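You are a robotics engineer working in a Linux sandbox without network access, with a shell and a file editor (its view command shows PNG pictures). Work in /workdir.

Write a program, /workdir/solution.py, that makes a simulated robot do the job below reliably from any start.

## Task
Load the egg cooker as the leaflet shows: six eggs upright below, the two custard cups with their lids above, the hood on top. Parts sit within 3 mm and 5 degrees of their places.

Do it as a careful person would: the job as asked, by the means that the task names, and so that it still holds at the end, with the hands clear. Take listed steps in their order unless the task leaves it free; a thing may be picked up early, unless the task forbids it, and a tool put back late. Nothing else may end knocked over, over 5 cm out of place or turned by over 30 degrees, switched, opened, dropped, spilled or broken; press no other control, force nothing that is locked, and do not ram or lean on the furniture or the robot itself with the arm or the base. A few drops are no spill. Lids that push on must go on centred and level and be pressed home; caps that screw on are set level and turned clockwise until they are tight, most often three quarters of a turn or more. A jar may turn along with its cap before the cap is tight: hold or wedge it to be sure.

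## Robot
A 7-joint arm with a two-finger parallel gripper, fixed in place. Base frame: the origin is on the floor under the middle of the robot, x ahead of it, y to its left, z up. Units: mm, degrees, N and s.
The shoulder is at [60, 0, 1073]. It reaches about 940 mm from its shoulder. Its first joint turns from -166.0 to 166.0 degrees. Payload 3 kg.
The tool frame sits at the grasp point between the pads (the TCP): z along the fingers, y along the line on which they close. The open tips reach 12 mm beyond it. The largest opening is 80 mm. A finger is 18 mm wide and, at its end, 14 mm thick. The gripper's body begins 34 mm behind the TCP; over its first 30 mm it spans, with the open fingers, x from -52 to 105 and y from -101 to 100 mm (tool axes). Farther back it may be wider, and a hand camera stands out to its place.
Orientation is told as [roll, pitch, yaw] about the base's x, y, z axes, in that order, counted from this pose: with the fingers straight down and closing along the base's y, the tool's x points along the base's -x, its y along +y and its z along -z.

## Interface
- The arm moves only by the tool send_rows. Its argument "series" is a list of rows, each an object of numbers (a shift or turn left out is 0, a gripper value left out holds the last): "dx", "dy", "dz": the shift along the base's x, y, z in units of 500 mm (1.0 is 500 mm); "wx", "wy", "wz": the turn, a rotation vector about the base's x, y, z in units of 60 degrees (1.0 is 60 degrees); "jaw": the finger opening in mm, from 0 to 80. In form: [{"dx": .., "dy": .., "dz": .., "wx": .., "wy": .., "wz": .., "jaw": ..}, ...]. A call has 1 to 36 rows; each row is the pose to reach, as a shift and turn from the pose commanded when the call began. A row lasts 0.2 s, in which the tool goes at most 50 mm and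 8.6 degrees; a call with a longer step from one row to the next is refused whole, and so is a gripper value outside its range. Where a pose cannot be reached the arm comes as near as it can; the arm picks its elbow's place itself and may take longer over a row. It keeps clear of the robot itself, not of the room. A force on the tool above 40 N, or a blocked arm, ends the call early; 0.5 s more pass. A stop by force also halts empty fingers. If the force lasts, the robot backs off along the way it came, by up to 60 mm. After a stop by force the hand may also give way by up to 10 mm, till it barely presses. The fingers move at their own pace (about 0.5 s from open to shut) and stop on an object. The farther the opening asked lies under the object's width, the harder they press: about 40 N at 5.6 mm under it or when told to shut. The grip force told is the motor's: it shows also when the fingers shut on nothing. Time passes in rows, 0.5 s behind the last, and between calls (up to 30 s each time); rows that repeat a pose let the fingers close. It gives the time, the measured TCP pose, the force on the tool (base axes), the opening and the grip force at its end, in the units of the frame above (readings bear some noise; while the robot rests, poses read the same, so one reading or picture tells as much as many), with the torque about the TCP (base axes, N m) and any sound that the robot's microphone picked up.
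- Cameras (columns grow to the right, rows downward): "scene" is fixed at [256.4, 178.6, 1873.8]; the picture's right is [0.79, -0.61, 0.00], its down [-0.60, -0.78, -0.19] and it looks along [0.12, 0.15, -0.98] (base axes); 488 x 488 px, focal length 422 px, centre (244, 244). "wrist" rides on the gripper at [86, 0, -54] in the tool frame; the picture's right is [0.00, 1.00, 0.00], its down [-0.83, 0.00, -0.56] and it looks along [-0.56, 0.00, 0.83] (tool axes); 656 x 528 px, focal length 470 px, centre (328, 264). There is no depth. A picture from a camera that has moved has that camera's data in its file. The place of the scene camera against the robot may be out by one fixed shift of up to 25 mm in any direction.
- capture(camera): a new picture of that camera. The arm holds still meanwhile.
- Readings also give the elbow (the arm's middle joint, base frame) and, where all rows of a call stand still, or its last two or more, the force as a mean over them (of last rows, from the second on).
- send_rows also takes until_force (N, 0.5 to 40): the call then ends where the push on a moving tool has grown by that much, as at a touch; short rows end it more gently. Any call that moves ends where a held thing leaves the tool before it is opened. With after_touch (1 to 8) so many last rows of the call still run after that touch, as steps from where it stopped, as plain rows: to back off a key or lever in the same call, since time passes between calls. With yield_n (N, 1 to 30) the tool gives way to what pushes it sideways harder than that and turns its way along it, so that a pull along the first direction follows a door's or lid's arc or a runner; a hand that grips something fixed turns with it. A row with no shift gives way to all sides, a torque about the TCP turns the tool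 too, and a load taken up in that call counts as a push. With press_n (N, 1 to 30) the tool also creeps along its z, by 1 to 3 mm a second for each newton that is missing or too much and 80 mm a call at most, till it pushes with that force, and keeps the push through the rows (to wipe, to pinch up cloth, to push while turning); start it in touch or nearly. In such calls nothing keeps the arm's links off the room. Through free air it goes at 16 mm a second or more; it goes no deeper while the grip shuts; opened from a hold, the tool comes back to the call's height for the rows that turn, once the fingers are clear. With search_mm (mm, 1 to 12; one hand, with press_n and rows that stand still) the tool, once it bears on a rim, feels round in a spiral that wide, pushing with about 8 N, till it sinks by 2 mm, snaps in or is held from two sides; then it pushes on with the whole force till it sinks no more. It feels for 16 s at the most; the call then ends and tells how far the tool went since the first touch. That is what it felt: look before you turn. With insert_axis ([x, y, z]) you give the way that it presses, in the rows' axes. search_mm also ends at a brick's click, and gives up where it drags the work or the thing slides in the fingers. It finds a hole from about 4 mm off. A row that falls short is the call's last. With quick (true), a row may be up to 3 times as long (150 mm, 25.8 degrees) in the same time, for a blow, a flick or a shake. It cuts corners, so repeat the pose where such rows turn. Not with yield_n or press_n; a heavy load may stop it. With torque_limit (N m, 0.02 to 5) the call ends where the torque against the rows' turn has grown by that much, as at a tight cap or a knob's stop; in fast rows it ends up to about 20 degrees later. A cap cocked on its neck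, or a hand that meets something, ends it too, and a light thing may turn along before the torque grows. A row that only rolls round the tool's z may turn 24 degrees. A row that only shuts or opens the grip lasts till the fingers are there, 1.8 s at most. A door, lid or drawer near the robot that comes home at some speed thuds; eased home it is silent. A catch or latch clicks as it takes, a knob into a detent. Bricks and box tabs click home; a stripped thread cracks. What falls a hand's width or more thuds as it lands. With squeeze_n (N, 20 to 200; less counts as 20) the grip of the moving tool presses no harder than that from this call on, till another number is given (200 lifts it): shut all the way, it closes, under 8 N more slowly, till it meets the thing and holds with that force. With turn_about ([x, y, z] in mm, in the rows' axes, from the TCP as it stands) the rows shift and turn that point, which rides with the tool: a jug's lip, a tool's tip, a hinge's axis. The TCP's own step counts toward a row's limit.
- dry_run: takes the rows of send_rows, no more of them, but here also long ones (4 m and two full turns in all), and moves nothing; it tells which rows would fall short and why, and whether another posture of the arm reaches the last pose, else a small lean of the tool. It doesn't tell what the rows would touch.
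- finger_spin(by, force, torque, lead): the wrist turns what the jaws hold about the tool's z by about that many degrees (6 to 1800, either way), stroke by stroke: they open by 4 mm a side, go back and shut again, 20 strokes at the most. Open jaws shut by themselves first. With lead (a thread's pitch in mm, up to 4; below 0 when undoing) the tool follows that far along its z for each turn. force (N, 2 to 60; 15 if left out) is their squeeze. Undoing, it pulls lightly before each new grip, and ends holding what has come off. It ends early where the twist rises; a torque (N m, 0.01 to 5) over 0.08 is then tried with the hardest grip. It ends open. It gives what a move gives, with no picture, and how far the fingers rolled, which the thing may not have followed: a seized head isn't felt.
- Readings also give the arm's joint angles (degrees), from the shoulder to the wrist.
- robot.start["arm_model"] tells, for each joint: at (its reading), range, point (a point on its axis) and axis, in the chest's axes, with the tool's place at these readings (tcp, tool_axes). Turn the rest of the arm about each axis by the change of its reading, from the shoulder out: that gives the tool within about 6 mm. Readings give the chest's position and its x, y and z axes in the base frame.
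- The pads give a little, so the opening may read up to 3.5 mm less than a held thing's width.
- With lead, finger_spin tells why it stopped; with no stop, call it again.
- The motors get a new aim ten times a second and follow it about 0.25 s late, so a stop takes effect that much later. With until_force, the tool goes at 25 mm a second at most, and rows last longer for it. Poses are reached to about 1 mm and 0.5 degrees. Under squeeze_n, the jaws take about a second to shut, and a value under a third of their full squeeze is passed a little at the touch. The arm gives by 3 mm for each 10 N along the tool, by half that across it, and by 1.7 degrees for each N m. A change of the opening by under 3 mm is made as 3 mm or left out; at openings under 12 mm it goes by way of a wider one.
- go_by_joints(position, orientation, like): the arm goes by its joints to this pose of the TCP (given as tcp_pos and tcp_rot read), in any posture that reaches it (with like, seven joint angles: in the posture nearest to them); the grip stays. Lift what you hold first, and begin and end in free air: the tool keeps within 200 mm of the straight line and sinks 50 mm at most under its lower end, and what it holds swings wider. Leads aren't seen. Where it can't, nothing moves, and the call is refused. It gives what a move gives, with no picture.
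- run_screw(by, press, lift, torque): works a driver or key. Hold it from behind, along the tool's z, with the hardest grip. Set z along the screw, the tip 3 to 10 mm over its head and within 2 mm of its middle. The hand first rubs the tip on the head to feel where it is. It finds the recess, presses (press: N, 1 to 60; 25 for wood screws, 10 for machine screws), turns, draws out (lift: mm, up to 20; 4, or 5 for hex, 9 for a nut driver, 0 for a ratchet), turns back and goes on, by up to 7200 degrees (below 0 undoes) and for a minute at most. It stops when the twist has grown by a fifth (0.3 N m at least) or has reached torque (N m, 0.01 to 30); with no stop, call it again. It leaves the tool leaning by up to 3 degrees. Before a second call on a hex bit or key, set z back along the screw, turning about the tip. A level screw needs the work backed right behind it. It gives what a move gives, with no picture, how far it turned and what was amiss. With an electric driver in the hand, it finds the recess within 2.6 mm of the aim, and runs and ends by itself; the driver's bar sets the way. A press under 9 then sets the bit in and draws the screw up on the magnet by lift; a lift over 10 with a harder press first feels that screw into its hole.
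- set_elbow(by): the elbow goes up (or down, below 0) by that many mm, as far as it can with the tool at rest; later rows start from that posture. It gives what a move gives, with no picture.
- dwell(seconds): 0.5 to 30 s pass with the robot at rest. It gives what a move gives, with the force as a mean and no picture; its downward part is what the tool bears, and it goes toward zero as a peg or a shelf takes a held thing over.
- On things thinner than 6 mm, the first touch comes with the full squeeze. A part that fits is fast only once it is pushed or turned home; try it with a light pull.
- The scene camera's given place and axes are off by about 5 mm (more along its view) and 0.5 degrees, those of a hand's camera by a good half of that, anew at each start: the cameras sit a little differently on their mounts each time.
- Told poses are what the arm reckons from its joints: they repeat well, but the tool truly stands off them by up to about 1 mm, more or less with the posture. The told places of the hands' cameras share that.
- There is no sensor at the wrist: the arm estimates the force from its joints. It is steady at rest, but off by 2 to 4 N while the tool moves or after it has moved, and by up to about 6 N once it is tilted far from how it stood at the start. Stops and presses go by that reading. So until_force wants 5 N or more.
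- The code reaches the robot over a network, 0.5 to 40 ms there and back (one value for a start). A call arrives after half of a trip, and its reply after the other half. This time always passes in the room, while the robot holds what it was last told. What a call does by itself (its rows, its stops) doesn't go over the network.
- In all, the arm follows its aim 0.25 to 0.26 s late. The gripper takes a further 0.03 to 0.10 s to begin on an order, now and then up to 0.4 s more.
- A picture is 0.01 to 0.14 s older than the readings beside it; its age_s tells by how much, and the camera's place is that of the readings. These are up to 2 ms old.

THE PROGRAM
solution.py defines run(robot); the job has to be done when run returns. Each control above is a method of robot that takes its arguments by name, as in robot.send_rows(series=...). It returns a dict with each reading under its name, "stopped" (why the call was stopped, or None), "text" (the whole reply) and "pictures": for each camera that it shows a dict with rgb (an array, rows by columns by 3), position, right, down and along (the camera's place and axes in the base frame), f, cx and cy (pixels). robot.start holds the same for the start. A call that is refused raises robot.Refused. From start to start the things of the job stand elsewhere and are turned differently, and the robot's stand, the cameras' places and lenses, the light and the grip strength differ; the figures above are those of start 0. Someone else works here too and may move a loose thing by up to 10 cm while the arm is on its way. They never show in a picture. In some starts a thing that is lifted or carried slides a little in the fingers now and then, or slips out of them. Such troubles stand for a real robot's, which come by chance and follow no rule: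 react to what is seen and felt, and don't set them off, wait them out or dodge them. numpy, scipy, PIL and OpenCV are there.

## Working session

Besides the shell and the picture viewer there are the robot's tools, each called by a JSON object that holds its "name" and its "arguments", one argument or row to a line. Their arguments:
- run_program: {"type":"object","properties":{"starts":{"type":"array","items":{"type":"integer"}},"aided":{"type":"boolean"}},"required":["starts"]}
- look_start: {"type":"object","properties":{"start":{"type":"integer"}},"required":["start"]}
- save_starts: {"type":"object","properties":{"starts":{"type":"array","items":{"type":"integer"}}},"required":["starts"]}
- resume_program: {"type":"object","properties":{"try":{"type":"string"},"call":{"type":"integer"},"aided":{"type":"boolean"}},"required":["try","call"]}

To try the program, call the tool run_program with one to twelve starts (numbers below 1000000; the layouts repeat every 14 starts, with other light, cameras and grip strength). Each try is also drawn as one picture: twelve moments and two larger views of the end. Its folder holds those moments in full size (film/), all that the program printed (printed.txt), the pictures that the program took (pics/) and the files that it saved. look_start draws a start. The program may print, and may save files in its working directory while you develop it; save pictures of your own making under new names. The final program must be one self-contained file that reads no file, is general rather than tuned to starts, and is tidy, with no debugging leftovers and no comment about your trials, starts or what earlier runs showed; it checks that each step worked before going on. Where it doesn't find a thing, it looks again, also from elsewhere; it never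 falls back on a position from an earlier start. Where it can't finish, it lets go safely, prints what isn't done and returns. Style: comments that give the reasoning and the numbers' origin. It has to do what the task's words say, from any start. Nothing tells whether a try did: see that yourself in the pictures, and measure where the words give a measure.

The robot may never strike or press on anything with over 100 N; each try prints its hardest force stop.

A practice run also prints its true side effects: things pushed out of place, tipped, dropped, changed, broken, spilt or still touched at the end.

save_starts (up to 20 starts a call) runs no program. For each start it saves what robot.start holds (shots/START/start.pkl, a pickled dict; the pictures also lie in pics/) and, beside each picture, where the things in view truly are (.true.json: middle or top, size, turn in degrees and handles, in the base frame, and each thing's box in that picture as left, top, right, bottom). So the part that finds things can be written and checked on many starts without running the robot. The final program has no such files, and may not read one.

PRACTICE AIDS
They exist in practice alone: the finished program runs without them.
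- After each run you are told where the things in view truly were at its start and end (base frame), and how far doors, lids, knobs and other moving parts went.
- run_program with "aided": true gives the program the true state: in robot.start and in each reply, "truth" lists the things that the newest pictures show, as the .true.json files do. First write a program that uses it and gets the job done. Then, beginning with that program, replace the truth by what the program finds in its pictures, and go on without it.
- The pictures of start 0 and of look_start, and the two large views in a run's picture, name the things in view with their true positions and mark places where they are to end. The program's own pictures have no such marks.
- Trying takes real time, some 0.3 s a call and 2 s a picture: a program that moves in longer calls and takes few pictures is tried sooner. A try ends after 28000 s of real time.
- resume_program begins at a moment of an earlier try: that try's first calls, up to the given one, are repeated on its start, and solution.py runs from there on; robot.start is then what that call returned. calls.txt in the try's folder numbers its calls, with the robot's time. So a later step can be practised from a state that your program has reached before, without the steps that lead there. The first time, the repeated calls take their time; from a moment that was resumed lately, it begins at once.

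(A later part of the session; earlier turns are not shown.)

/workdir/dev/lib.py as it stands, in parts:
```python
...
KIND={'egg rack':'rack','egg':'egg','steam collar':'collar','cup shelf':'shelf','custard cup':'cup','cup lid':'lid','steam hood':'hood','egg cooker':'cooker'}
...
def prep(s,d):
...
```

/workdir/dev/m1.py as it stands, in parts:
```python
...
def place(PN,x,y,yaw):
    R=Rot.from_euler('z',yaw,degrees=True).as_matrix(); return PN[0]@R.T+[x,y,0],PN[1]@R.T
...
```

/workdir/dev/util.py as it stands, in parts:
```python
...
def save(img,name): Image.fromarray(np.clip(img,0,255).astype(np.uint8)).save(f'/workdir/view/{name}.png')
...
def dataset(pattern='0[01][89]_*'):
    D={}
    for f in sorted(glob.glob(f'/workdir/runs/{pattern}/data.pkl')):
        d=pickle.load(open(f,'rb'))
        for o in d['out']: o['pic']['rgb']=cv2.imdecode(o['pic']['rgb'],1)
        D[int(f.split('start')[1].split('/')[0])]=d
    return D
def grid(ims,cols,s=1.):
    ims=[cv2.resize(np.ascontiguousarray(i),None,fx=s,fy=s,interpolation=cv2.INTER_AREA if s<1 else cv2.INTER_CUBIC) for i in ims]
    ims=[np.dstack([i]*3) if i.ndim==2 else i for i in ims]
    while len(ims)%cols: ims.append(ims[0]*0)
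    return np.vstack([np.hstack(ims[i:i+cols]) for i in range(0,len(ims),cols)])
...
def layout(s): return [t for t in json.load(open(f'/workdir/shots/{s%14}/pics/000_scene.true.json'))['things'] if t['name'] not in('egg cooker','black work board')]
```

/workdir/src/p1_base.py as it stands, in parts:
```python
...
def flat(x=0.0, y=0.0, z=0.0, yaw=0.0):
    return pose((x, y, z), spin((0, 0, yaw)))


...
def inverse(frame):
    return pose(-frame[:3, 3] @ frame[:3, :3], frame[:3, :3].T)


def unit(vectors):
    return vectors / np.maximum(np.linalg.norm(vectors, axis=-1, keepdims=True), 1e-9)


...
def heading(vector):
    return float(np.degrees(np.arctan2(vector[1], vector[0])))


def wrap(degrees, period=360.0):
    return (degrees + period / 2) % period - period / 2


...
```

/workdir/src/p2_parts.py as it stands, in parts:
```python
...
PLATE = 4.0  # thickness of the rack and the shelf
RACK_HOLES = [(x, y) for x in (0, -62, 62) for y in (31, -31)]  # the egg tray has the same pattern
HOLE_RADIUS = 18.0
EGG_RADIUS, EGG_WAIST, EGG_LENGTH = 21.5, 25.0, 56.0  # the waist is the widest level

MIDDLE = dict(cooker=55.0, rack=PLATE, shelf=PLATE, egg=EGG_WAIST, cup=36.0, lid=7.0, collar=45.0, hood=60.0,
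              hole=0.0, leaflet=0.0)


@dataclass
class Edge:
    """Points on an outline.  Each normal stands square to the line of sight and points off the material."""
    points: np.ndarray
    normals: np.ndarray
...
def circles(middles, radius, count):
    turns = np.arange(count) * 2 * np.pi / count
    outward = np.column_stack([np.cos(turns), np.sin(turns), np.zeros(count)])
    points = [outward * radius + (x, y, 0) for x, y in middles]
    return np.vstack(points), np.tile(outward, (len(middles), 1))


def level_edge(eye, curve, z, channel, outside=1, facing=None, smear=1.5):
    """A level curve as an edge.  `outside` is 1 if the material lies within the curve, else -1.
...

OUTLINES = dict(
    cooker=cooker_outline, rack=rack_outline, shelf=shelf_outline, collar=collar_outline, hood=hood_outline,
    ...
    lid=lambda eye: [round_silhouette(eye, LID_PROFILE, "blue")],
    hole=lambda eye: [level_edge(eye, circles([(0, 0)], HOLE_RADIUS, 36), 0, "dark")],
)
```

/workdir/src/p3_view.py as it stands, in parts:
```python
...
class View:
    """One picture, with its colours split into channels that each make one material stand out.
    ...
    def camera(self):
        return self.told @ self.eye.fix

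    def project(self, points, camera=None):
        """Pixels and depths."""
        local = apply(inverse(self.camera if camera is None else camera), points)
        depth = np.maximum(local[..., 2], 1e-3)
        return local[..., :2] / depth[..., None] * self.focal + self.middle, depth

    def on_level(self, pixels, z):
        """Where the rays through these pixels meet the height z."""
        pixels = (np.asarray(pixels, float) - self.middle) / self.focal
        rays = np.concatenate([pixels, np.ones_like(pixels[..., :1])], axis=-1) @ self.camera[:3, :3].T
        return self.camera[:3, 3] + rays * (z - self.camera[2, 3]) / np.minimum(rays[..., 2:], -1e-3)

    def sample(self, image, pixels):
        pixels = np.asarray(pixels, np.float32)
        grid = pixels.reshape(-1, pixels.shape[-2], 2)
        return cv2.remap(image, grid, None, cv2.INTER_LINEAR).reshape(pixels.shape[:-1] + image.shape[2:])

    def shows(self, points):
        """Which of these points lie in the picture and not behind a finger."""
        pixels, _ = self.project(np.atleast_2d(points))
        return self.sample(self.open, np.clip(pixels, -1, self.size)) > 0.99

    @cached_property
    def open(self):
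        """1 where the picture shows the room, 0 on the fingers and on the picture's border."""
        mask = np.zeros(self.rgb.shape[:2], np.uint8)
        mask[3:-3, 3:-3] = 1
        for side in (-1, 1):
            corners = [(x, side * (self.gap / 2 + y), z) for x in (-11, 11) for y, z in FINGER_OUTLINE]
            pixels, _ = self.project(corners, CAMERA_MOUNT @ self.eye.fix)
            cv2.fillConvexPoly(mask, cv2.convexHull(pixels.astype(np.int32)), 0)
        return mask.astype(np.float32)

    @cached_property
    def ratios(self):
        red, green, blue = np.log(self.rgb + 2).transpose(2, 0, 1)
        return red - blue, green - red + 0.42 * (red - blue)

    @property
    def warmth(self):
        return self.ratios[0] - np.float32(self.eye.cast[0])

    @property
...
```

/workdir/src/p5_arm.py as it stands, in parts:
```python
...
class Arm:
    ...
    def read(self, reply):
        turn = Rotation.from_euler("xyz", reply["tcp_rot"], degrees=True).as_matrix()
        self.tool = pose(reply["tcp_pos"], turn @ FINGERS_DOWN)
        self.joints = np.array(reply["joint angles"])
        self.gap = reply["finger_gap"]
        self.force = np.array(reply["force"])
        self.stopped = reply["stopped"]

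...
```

View /workdir/view/a.png

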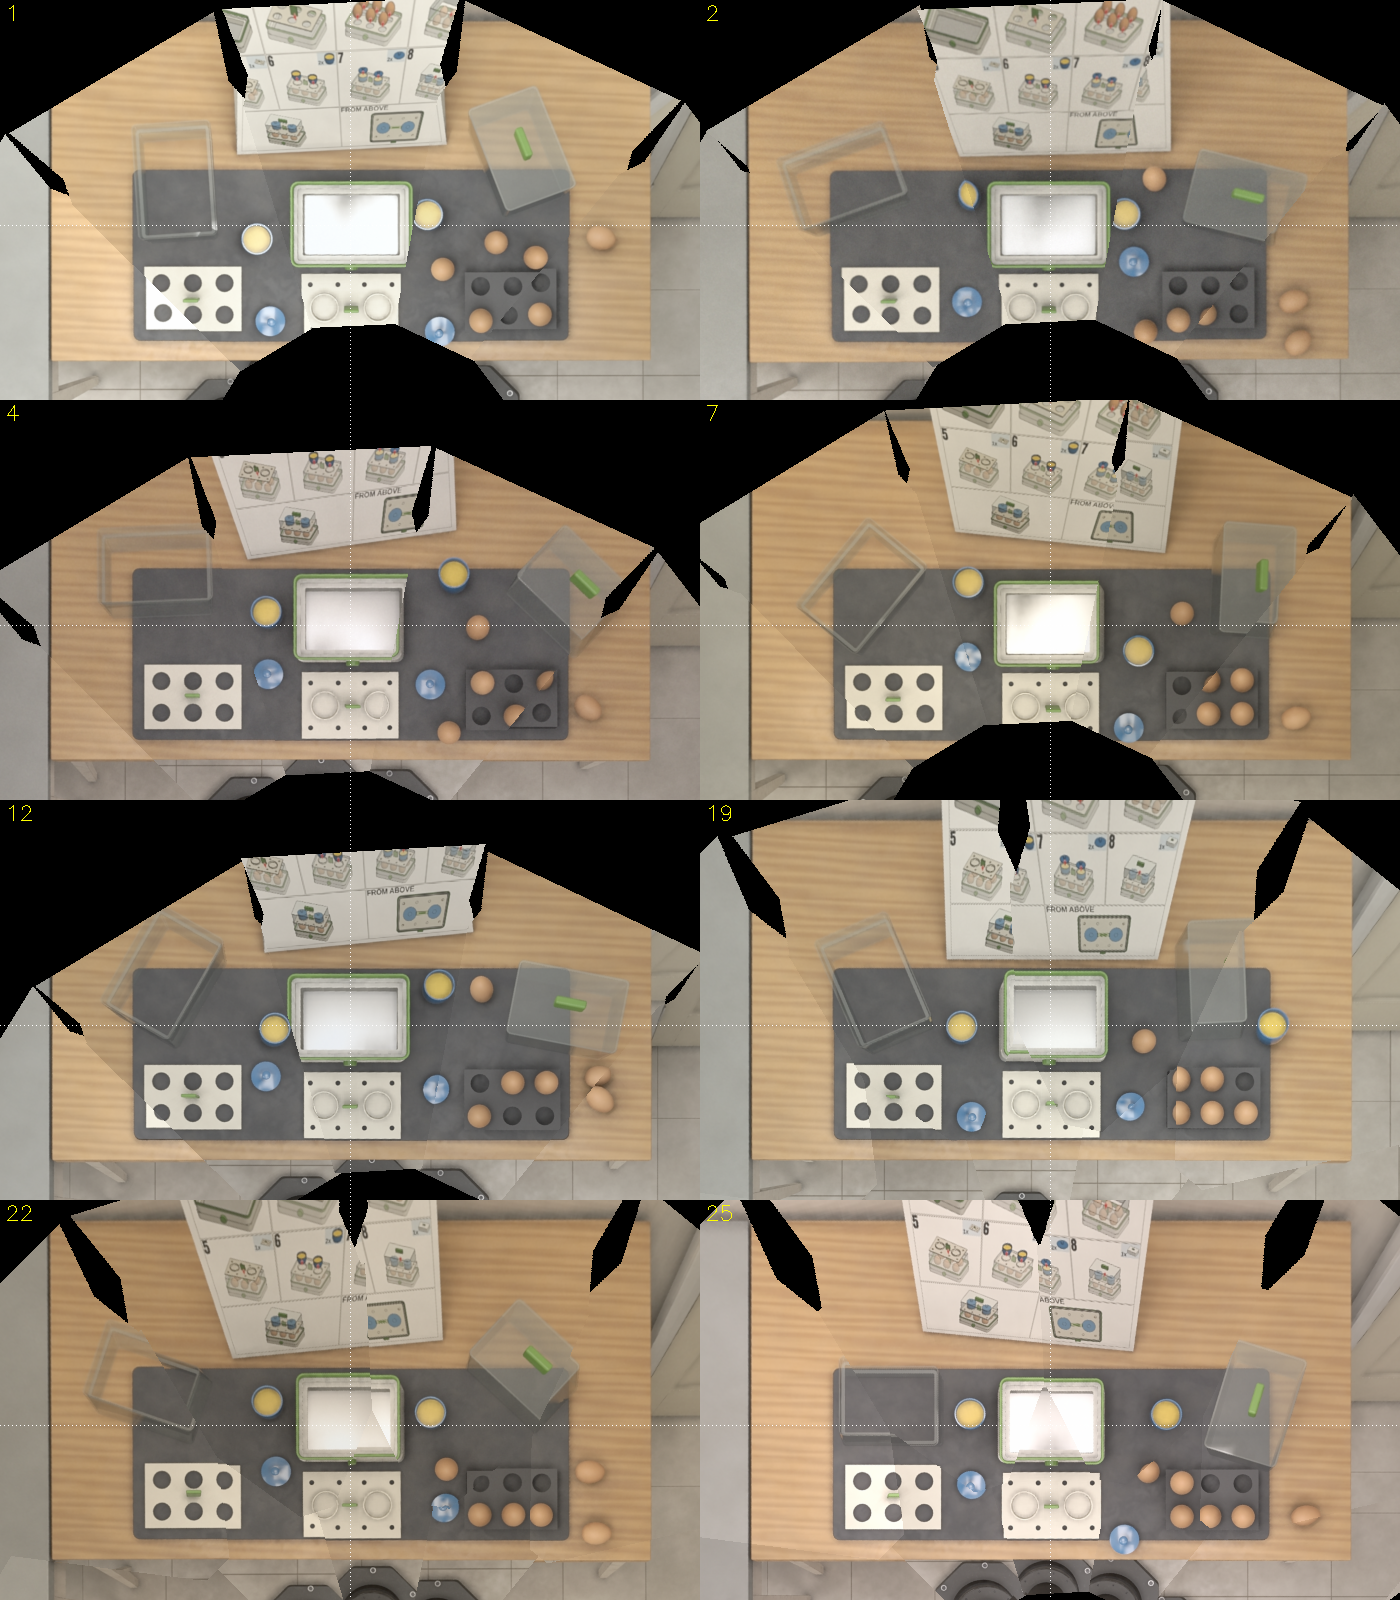

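```bash
cd /workdir; python - <<'E'
s=open('src/p2_parts.py').read()
s=s.replace('''MIDDLE = dict(cooker=55.0, rack=PLATE, shelf=PLATE, egg=EGG_WAIST, cup=36.0, lid=7.0, collar=45.0, hood=60.0,
              hole=0.0, leaflet=0.0)
''','''TRAY_TOP = 17.0
LEAFLET_HALF, LEAFLET_HEIGHT, LEAFLET_LEAN = 210.0, 310.0, 0.36  # it leans back by so many mm for each mm up

MIDDLE = dict(cooker=55.0, rack=PLATE, shelf=PLATE, egg=EGG_WAIST, cup=36.0, lid=7.0, collar=50.0, hood=70.0,
              tray=TRAY_TOP, leaflet=0.0)
''')
s=s.replace('''    hole=lambda eye: [level_edge(eye, circles([(0, 0)], HOLE_RADIUS, 36), 0, "dark")],
''','''    tray=lambda eye: [level_edge(eye, circles(RACK_HOLES, HOLE_RADIUS, 20), TRAY_TOP, "dark")],
    leaflet=leaflet_outline,
''')
s=s.replace('''OUTLINES = dict(''','''def leaflet_outline(eye):
    """Its foot, and the lower part of its sides, where the table is behind them."""
    foot = np.outer(np.linspace(-0.95, 0.95, 30), (LEAFLET_HALF, 0, 0))
    edges = [level_edge(eye, (foot, np.tile((0.0, -1.0, 0.0), (len(foot), 1))), 0, "paper")]
    rising = np.array([0, LEAFLET_LEAN, 1])
    for side in (-1, 1):
        points = np.outer(np.linspace(5, 80, 15), rising) + (side * LEAFLET_HALF, 0, 0)
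        edges.append(Edge(points, side * unit(np.cross(rising, eye - points)), "paper"))
    return edges


OUTLINES = dict(''')
open('src/p2_parts.py','w').write(s)
s=open('src/p3_view.py').read()
s=s.replace('''    @cached_property
    def green(self):''','''    @cached_property
    def paper(self):
        return np.clip(np.minimum((0.45 - self.warmth) / 0.25, self.white / 0.5 - 0.8), 0, 1)

    @cached_property
    def socket(self):
        """The tray's holes, which are darker than the board round them, or eggs in their place."""
        shade = self.dark - cv2.medianBlur((-20 * self.dark).astype(np.uint8), 99) / np.float32(-20)
        return np.maximum(self.shell, np.clip(1.5 * shade, 0, 1) * (self.dark > np.percentile(self.dark, 90) - 0.5))

    @cached_property
    def green(self):''')
s=s.replace('''

@dataclass
class Marks:''','''
    @cached_property
    def streak(self):
        """Narrow bands of more glass than beside them, such as the collar's ledge."""
        glass = cv2.GaussianBlur(self.glass, (0, 0), 1.0)
        width = 15
        disc = cv2.getStructuringElement(cv2.MORPH_ELLIPSE, (width, width))
        plain = cv2.erode(((self.warmth > -0.15) & (self.hue < 0.09)).astype(np.float32), np.ones((7, 7)))
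        return np.clip(cv2.morphologyEx(glass, cv2.MORPH_TOPHAT, disc), 0, 1) * plain


@dataclass
class Marks:''')
open('src/p3_view.py','w').write(s)
E
cat > src/p4_search.py <<'E'
# ----------------------------------------------------------------------------------------------
# Finding things: a stencil is slid over a plan view, and its best places are tried by a fit
# ----------------------------------------------------------------------------------------------

CELL = 3.0  # mm to a cell of a plan view


def beyond_box(x, y, half_x, half_y):
    """How far points lie outside a rectangle (below 0 inside it)."""
    return np.maximum(np.abs(x) - half_x, np.abs(y) - half_y)


def from_holes(x, y):
    return np.min([np.hypot(x - hole_x, y - hole_y) for hole_x, hole_y in RACK_HOLES], axis=0)


def band(offset, width, margin):
    """Material where `offset` is within `width` of 0, and none for `margin` farther on both sides."""
    return np.abs(offset) < width, np.abs(offset) < width + margin


def patch(offset, margin):
    """Material where `offset` is below 0, and none for `margin` round it."""
    return offset < 0, offset < margin


@dataclass
class Stencil:
    channel: str
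    height: float  # of the feature, over the thing's underside
    shape: callable  # (x, y) -> where the channel is high, and where it counts at all
    radius: float
    period: float  # the turn after which it looks the same; 0 if it is round
    least: float  # contrast that is worth a fit


STENCILS = dict(
    cooker=Stencil("green", 58, lambda x, y: band(beyond_box(x, y, 104.5, 72.5), 4, 8), 150, 180, 0.2),
    rack=Stencil("white", PLATE, lambda x, y: patch(np.maximum(beyond_box(x, y, 95, 63), HOLE_RADIUS - from_holes(x, y)), 18),
                 140, 180, 0.4),
    shelf=Stencil("white", PLATE, lambda x, y: patch(beyond_box(x, y, 97, 65), 8), 135, 180, 0.4),
    hood=Stencil("green", 82, lambda x, y: patch(beyond_box(x, y, 26, 8), 14), 48, 180, 0.4),
    leaflet=Stencil("paper", 0, lambda x, y: (beyond_box(x, y - 10, LEAFLET_HALF, 10) < 0,
                                              beyond_box(x, y - 3, LEAFLET_HALF + 40, 17) < 0), 255, 360, 0.4),
    tray=Stencil("socket", 22, lambda x, y: patch(from_holes(x, y) - HOLE_RADIUS, 14), 105, 180, 0.15),
    cup=Stencil("custard", 34, lambda x, y: patch(np.hypot(x, y) - 22, 12), 36, 0, 0.3),
    lid=Stencil("blue", 6, lambda x, y: patch(np.hypot(x, y) - 27, 9), 39, 0, 0.3),
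    egg=Stencil("shell", 24, lambda x, y: patch(np.hypot(x, y) - 21, 14), 36, 0, 0.2),
    collar=Stencil("streak", 51, lambda x, y: band(beyond_box(x, y, 95, 63), 4, 8), 140, 180, 0.05),
)


def plan_view(views, channel, z):
    """A channel laid out on the level z, as a mean over the views, and the place of its first cell."""
    spots = np.vstack([view.on_level([(0, 0), view.size * (1, 0), view.size * (0, 1), view.size], z) for view in views])
    places = np.array([view.camera[:3, 3] for view in views])
    low = np.maximum(spots.min(axis=0), places.min(axis=0) - 600)
    high = np.minimum(spots.max(axis=0), places.max(axis=0) + 600)
    points = np.dstack(np.meshgrid(np.arange(low[0], high[0], CELL), np.arange(low[1], high[1], CELL), z))
    total, weight = 0, 1e-6
    for view in views:
        pixels, depth = view.project(points)
        pixels = np.clip(pixels, -2, view.size + 1)
        steepness = unit(view.camera[:3, 3] - points)[..., 2]
        share = view.sample(view.open, pixels) * steepness ** 6
        total += share * view.sample(cv2.GaussianBlur(getattr(view, channel), (0, 0), 1.0), pixels)
        weight += share
    return (total / weight).astype(np.float32), points[0, 0]


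def likely_places(kind, views, floor, most):
    """The best few places for a thing that stands at the height `floor`."""
    stencil = STENCILS[kind]
    plan, corner = plan_view(views, stencil.channel, floor + stencil.height)
    cells = np.ceil(stencil.radius / CELL)
    x, y = np.meshgrid(*[np.arange(-cells, cells + 1) * CELL] * 2)
    yaws = np.arange(0, stencil.period, 4.0) if stencil.period else np.zeros(1)
    best, best_yaw = np.zeros_like(plan), np.zeros_like(plan)
    for yaw in yaws:
        cos, sin = np.cos(np.radians(yaw)), np.sin(np.radians(yaw))
        inside, counts = stencil.shape(cos * x + sin * y, cos * y - sin * x)
        outside = counts & ~inside
        contrast = cv2.filter2D(plan, -1, inside / inside.sum() - outside / outside.sum(), borderType=cv2.BORDER_CONSTANT)
        best_yaw[contrast > best] = yaw
        best = np.maximum(best, contrast)
    for _ in range(most):
        _, contrast, _, (column, row) = cv2.minMaxLoc(best)
        if contrast < stencil.least:
            return
        yield flat(corner[0] + column * CELL, corner[1] + row * CELL, floor, best_yaw[row, column]), contrast
        cv2.circle(best, (column, row), int(30 / CELL), 0, -1)


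E
cd dev; cat > s1.py <<'E'
from lib import *
import time
D=dataset(); kinds=sys.argv[1].split(',')
for s,d in D.items():
    eye,V,ths,r=prep(s,d); fan=[v for v in V if v.tag=='fan']; C=ths[0].pose
    for k in kinds:
        t0=time.time(); T=[t for t in layout(s) if KIND.get(t['name'])==k]
        out=[]
        for g,c in likely_places(k,fan,740 if k=='leaflet' else 748,len(T)+2):
            if T:
                t=min(T,key=lambda t:np.hypot(*(g[:2,3]-t['centre'][:2]))); e=np.hypot(*(g[:2,3]-t['centre'][:2]))
                out.append('%.2f:%s'%(c,'%.0f/%.0f'%(e,wrap(heading(g[:,0])-t['yaw'],180)*(STENCILS[k].period>0)) if e<25 else 'X'))
            else: l=inverse(C)@g; out.append('%.2f:(%.0f %.0f %.0f)'%(c,l[0,3],l[1,3],heading(l[:,0])))
        print(s,k,*out,'%.1fs'%(time.time()-t0))
E
python s1.py cooker,rack,shelf,hood,leaflet,tray,cup,lid,egg,collar | sort -k2,2 -s
```

```text
1 collar 0.44:2/-1 0.25:X 0.22:X 0.8s
12 collar 0.54:3/1 0.26:X 0.25:X 0.8s
2 collar 0.47:5/2 0.23:X 0.22:X 0.8s
4 collar 0.47:3/-1 0.24:X 0.24:X 0.7s
7 collar 0.47:1/-1 0.25:X 0.22:X 0.8s
17 collar 0.48:2/-2 0.27:X 0.26:X 0.9s
19 collar 0.43:4/0 0.24:X 0.24:X 0.7s
20 collar 0.23:2/1 0.13:X 0.13:X 0.9s
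22 collar 0.49:1/0 0.28:X 0.26:X 1.0s
23 collar 0.51:2/1 0.24:X 0.22:X 0.9s
24 collar 0.45:2/-1 0.25:X 0.25:X 0.7s
25 collar 0.28:1/1 0.17:X 0.16:X 0.8s
27 collar 0.10:X 0.10:X 0.10:X 0.5s
1 cooker 0.49:(-1 -1 -179) 0.25:(33 -1 -179) 0.7s
12 cooker 0.58:(-1 0 -179) 0.29:(33 0 -179) 0.8s
2 cooker 0.55:(-0 0 -179) 0.28:(-34 0 -179) 0.8s
4 cooker 0.55:(0 1 -179) 0.28:(-32 -1 -179) 0.7s
7 cooker 0.54:(0 1 -179) 0.28:(-31 -1 -179) 0.8s
17 cooker 0.57:(-0 -0 -179) 0.29:(34 -0 -179) 0.8s
19 cooker 0.60:(1 1 -179) 0.30:(-31 -1 -179) 1.0s
20 cooker 0.58:(-1 -0 -179) 0.29:(33 -0 -179) 0.9s
22 cooker 0.58:(2 0 -179) 0.28:(34 -32 89) 0.7s
23 cooker 0.61:(-1 0 -179) 0.30:(-32 -2 -179) 0.9s
24 cooker 0.58:(-0 -1 -179) 0.29:(-34 -1 -179) 1.0s
25 cooker 0.57:(-0 0 -179) 0.29:(34 0 -179) 0.8s
27 cooker 0.4s
1 cup 0.69:2/0 0.67:0/0 0.1s
12 cup 0.88:2/-0 0.87:3/0 0.1s
2 cup 0.88:4/0 0.80:5/0 0.1s
4 cup 0.88:0/0 0.86:4/0 0.1s
7 cup 0.84:3/0 0.81:4/-0 0.1s
17 cup 0.88:2/0 0.87:3/0 0.2s
19 cup 0.88:3/0 0.86:1/-0 0.2s
20 cup 0.88:0/0 0.85:2/0 0.2s
22 cup 0.88:2/0 0.83:4/0 0.2s
23 cup 0.88:2/0 0.87:3/0 0.2s
24 cup 0.87:2/0 0.86:4/-0 0.2s
25 cup 0.88:2/-0 0.87:1/0 0.2s
27 cup 0.1s
1 egg 0.82:2/0 0.80:2/-0 0.80:2/-0 0.80:1/0 0.78:1/0 0.51:X 0.48:X 0.43:4/-0 0.1s
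12 egg 0.81:4/0 0.80:3/0 0.80:1/0 0.76:3/0 0.25:11/-0 0.24:X 0.22:9/-0 0.21:X 0.1s
2 egg 0.79:5/0 0.79:5/0 0.79:4/0 0.61:5/-0 0.47:X 0.45:X 0.31:17/-0 0.27:4/-0 0.1s
4 egg 0.79:3/0 0.77:2/0 0.76:1/-0 0.72:3/0 0.65:3/0 0.31:13/0 0.25:X 0.24:17/0 0.1s
7 egg 0.82:2/0 0.80:1/0 0.80:3/0 0.80:3/0 0.78:1/0 0.56:X 0.30:X 0.29:9/-0 0.1s
17 egg 0.78:3/0 0.78:5/0 0.74:3/0 0.56:1/-0 0.49:X 0.41:3/-0 0.40:X 0.39:9/-0 0.2s
19 egg 0.80:2/0 0.80:4/0 0.79:4/0 0.78:3/-0 0.78:5/0 0.76:2/0 0.33:X 0.33:X 0.1s
20 egg 0.82:2/0 0.82:0/0 0.82:2/0 0.81:3/0 0.62:3/0 0.43:X 0.38:X 0.37:5/-0 0.2s
22 egg 0.82:3/-0 0.81:1/0 0.80:3/0 0.79:4/0 0.33:8/-0 0.27:24/-0 0.26:X 0.24:X 0.2s
23 egg 0.82:2/0 0.81:3/-0 0.81:3/0 0.79:4/0 0.78:3/0 0.47:X 0.30:X 0.28:4/-0 0.2s
24 egg 0.81:1/0 0.78:3/0 0.75:2/0 0.75:2/0 0.72:2/-0 0.28:8/-0 0.22:X 0.22:X 0.2s
25 egg 0.84:3/0 0.84:3/0 0.83:1/0 0.82:3/0 0.81:2/0 0.40:X 0.33:9/-0 0.30:X 0.2s
27 egg 0.75:3/0 0.72:5/0 0.69:4/0 0.64:3/-0 0.58:4/-0 0.24:14/0 0.1s
1 hood 0.92:2/-2 0.6s
12 hood 0.95:3/0 0.51:X 0.50:X 0.4s
2 hood 0.96:2/3 0.44:X 0.43:X 0.5s
4 hood 0.91:2/4 0.50:X 0.49:X 0.6s
7 hood 0.96:4/-2 0.41:X 0.41:X 0.5s
17 hood 0.90:5/0 0.50:X 0.50:X 0.7s
19 hood 0.93:3/-3 0.54:X 0.54:X 0.6s
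20 hood 0.97:2/-1 0.46:X 0.45:X 0.6s
22 hood 0.95:1/0 0.50:X 0.49:X 0.7s
23 hood 0.93:3/-4 0.53:X 0.52:X 0.7s
24 hood 0.95:1/-1 0.50:X 0.49:X 0.6s
25 hood 0.92:4/0 0.43:X 0.43:X 0.5s
27 hood 0.69:13/-1 0.4s
1 leaflet 0.87:(685 -511 29) 0.84:(772 -462 29) 1.1s
12 leaflet 0.87:(738 -601 29) 0.85:(35 165 5) 0.8s
2 leaflet 0.89:(734 -470 29) 0.89:(685 -497 29) 1.0s
4 leaflet 0.88:(-688 -679 -23) 0.86:(642 -614 29) 1.1s
7 leaflet 0.88:(641 -509 29) 0.86:(-687 -568 -23) 0.9s
17 leaflet 0.89:(566 -693 33) 0.88:(602 -669 33) 1.1s
19 leaflet 0.88:(259 495 169) 0.88:(-674 -728 -27) 1.1s
20 leaflet 0.91:(-622 -646 -27) 0.87:(615 -565 33) 1.0s
22 leaflet 0.89:(648 -653 33) 0.88:(697 -621 33) 1.1s
23 leaflet 0.89:(663 -690 33) 0.88:(700 -667 33) 1.3s
24 leaflet 0.88:(710 -641 33) 0.87:(746 -617 33) 1.1s
25 leaflet 0.88:(611 -610 33) 0.88:(-310 578 -163) 1.0s
27 leaflet 0.92:(675 -737 33) 0.88:(-509 -806 -27) 0.9s
1 lid 0.50:3/0 0.36:3/-0 0.1s
12 lid 0.40:3/-0 0.39:3/0 0.31:X 0.1s
2 lid 0.38:3/0 0.36:5/0 0.1s
4 lid 0.39:4/0 0.39:4/0 0.1s
7 lid 0.48:2/-0 0.41:2/-0 0.1s
17 lid 0.70:1/-0 0.42:5/-0 0.2s
19 lid 0.40:4/0 0.40:4/-0 0.31:X 0.2s
20 lid 0.36:3/0 0.36:5/0 0.2s
22 lid 0.41:4/-0 0.40:6/-0 0.2s
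23 lid 0.61:2/-0 0.52:0/0 0.2s
24 lid 0.40:5/0 0.39:3/0 0.2s
25 lid 0.62:2/-0 0.42:4/0 0.2s
27 lid 0.45:3/0 0.1s
1 rack 0.88:2/1 0.48:X 0.48:X 0.8s
12 rack 0.88:1/1 0.51:X 0.49:X 0.8s
2 rack 0.92:4/1 0.53:X 0.50:X 0.6s
4 rack 0.88:2/1 0.50:X 0.49:X 0.8s
7 rack 0.86:3/1 0.51:X 0.48:X 0.8s
17 rack 0.86:2/1 0.51:X 0.51:X 0.9s
19 rack 0.88:4/1 0.51:X 0.51:X 0.9s
20 rack 0.90:1/1 0.52:X 0.50:X 0.9s
22 rack 0.87:3/1 0.49:X 0.48:X 0.8s
23 rack 0.85:2/-2 0.51:X 0.50:X 0.8s
24 rack 0.90:0/1 0.50:X 0.50:X 0.9s
25 rack 0.87:2/1 0.50:X 0.49:X 0.9s
27 rack 0.46:X 0.46:X 0.45:X 0.7s
1 shelf 0.73:8/-3 0.67:X 0.64:X 0.8s
12 shelf 0.79:2/1 0.71:X 0.71:X 0.7s
2 shelf 0.71:X 0.71:X 0.69:X 0.6s
4 shelf 0.80:2/1 0.68:X 0.63:X 0.7s
7 shelf 0.69:X 0.66:X 0.59:X 0.6s
17 shelf 0.83:3/1 0.65:X 0.62:X 0.8s
19 shelf 0.83:3/1 0.68:X 0.61:X 0.7s
20 shelf 0.81:1/1 0.70:X 0.69:X 0.8s
22 shelf 0.79:1/1 0.67:X 0.67:X 0.8s
23 shelf 0.84:1/1 0.69:X 0.68:X 0.6s
24 shelf 0.82:1/1 0.74:X 0.74:X 0.7s
25 shelf 0.79:1/1 0.67:X 0.60:X 0.9s
27 shelf 0.74:23/0 0.69:X 0.67:X 0.7s
1 tray 0.60:(-313 -145 -179) 0.58:(320 -150 -179) 0.5s
12 tray 0.61:(-312 -150 -179) 0.57:(320 -149 -179) 0.7s
2 tray 0.62:(-315 -148 -179) 0.59:(318 -148 -179) 0.7s
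4 tray 0.57:(-313 -147 -179) 0.56:(319 -152 -179) 0.5s
7 tray 0.60:(-315 -144 -179) 0.47:(319 -150 -179) 0.6s
17 tray 0.56:(-404 -157 177) 0.53:(321 -150 -179) 0.6s
19 tray 0.60:(-312 -148 -179) 0.44:(-372 -148 -179) 0.8s
20 tray 0.62:(-314 -148 -179) 0.48:(320 -151 -179) 0.8s
22 tray 0.61:(-313 -146 -179) 0.50:(319 -154 -179) 0.6s
23 tray 0.60:(-340 -165 -175) 0.54:(320 -150 -179) 0.8s
24 tray 0.62:(320 -151 -179) 0.60:(-310 -149 -179) 0.8s
25 tray 0.62:(-315 -146 -179) 0.47:(319 -148 177) 0.8s
27 tray 0.66:(321 -150 -179) 0.46:(290 -182 89) 0.5s
```

```bash
cd /workdir/dev; python - <<'E'
from lib import *
D=dataset(); ims=[]
View.h2=property(lambda s:cv2.GaussianBlur(s.hue,(0,0),1.0))
for s in (12,22,24,2):
    eye,V,ths,r=prep(s,D[s]); fan=[v for v in V if v.tag=='fan']
    a,c=plan_view(fan,'shell',772); b,_=plan_view(fan,'h2',772); w,_=plan_view(fan,'warmth',772)
    x0,y0=((np.array([150,-200])-c[:2])/3).astype(int); cut=lambda m:m[y0:y0+330,x0:x0+290]
    ims+=[cut(a)*255,128-cut(b)*2000,cut(w)*250]
save(grid([i.clip(0,255).astype(np.uint8) for i in ims],6,1),'a')
E
```

```text
(no output)
```

View /workdir/view/a.png

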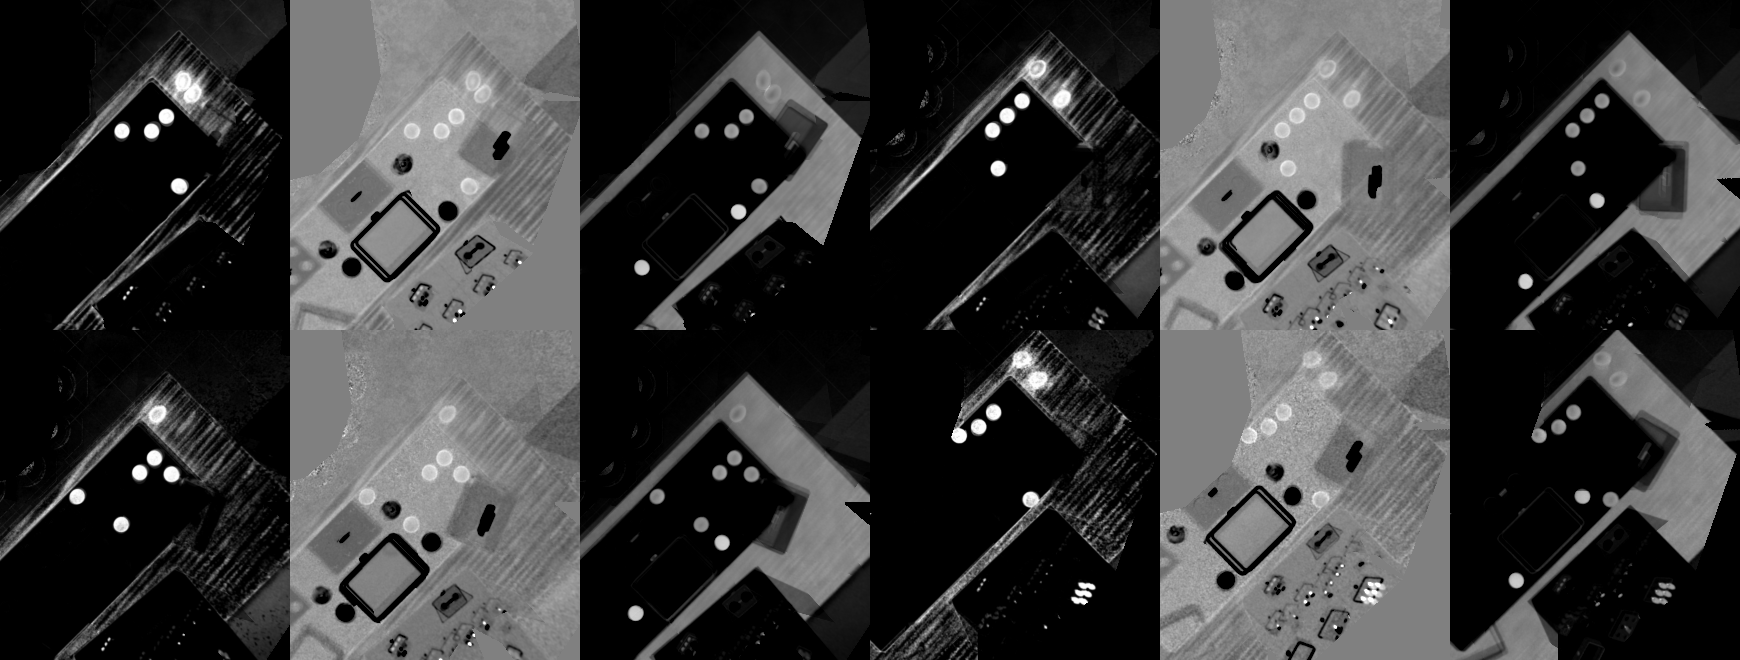

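```bash
cd /workdir/dev; cat > e2.py <<'E'
from lib import *
import matplotlib; matplotlib.use('Agg'); import matplotlib.pyplot as plt
D=dataset(); fig,ax=plt.subplots(4,6,figsize=(18,10)); i=0
for s,d in D.items():
    eggs=[t for t in d['things'] if t['name']=='egg' and t['tilt']]
    if not eggs: continue
    eye,V,ths,r=prep(s,d); E=[];W=[]
    for v in V:
        if v.tag=='cal': continue
        F=cv2.GaussianBlur(np.dstack([v.hue,v.warmth,np.log(v.rgb.mean(2)+2)]),(0,0),1.)
        yy,xx=np.mgrid[:528,:656]; rad=np.full(xx.shape,1e9)
        for t in eggs:
            p,z=v.project(np.array(t['centre'])); rad=np.minimum(rad,np.hypot(xx-p[0],yy-p[1])*z/v.focal)
        ok=(v.open>0)&(F[...,1]>.33)
        E.append(F[ok&(rad<20)]); W.append(F[ok&(rad>31)&(rad<60)])
    E=np.vstack(E); W=np.vstack(W); E=E[::max(1,len(E)//2500)]; W=W[::max(1,len(W)//2500)]
    for j,c in enumerate((2,1)):
        a=ax.flat[2*i+j]; a.plot(W[:,c],W[:,0],'b.',ms=1); a.plot(E[:,c],E[:,0],'r.',ms=1); a.set_ylim(-.09,.05); a.set_title(f'{s} '+('logI','warm')[j]); a.grid()
    i+=1
plt.tight_layout(); plt.savefig('../view/a.png',dpi=85)
E
python e2.py
```

```text
Traceback (most recent call last):
  File "/workdir/dev/e2.py", line 2, in <module>
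    import matplotlib; matplotlib.use('Agg'); import matplotlib.pyplot as plt
    ^^^^^^^^^^^^^^^^^
ModuleNotFoundError: No module named 'matplotlib'
```

View /workdir/view/a.png

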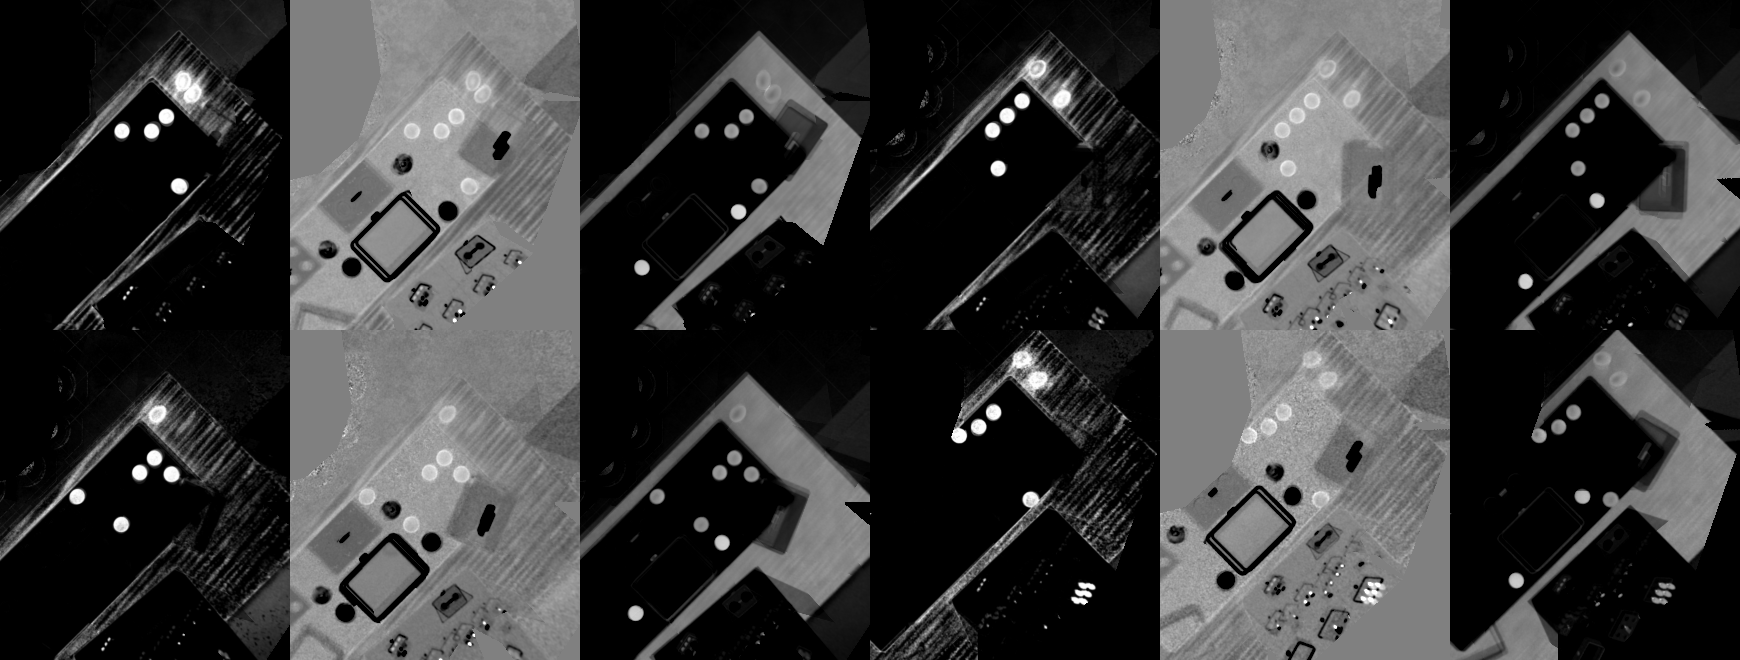

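```bash
cd /workdir/dev; python - <<'E'
s=open('e2.py').read()
s=s.replace("import matplotlib; matplotlib.use('Agg'); import matplotlib.pyplot as plt\n","").replace("fig,ax=plt.subplots(4,6,figsize=(18,10)); i=0","ims=[]")
i=s.index("    for j,c in")
s=s[:i]+'''    S=np.cov(E.T)+np.cov(W.T); dm=E.mean(0)-W.mean(0); w=np.linalg.solve(S,dm); print(s,'E',E.mean(0)*100,'W',W.mean(0)*100,'w',w/w[0]*100,'sep %.2f hue only %.2f'%((dm@w)**.5,abs(dm[0])/S[0,0]**.5))
    for c,lo,hi in((2,3.6,5.4),(1,.3,.8)):
        im=np.zeros((200,200,3),np.uint8); im[100]=60
        for A,ch in((W,2),(E,0)):
            x=((A[:,c]-lo)/(hi-lo)*199).clip(0,199).astype(int); y=(100-A[:,0]*1200).clip(0,199).astype(int); im[y,x,ch]=255; im[y,x,1]=100
        ims.append(im)
save(grid(ims,8),'a')
'''
open('e2.py','w').write(s)
E
python e2.py
```

```text
1 E [ -3.57  56.02 494.93] W [ -0.3   53.27 482.4 ] w [100.    -9.03  -4.69] sep 3.53 hue only 2.39
12 E [ -3.78  55.18 477.33] W [ -1.21  50.05 458.48] w [100.    -7.43  -3.32] sep 2.74 hue only 1.99
2 E [ -3.6   55.89 474.93] W [ -0.69  51.28 463.02] w [100.   -10.69  -5.1 ] sep 3.15 hue only 2.16
4 E [ -3.84  54.37 467.52] W [ -0.74  52.25 455.43] w [100.    -6.39  -2.97] sep 3.34 hue only 2.63
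7 E [ -3.32  53.16 469.45] W [ -0.42  53.02 448.61] w [100.    -4.98  -2.62] sep 2.99 hue only 2.58
17 E [ -3.85  56.47 479.75] W [ -0.67  52.71 471.74] w [100.    -8.54  -5.85] sep 3.42 hue only 2.21
20 E [ -4.08  56.45 469.66] W [ -0.71  52.34 456.  ] w [100.    -9.09  -3.55] sep 4.28 hue only 3.10
22 E [ -3.39  53.85 471.11] W [ -0.8   51.4  453.79] w [100.    -6.89  -3.92] sep 2.51 hue only 1.88
23 E [ -4.03  55.32 489.88] W [ -0.93  52.07 476.5 ] w [100.   -10.97  -5.67] sep 3.11 hue only 2.08
24 E [ -3.37  52.44 471.95] W [ -0.62  50.5  455.61] w [100.    -9.51  -4.05] sep 3.20 hue only 2.36
25 E [ -3.92  54.68 490.87] W [ -0.78  51.89 481.52] w [100.   -10.01  -6.57] sep 3.60 hue only 2.51
```

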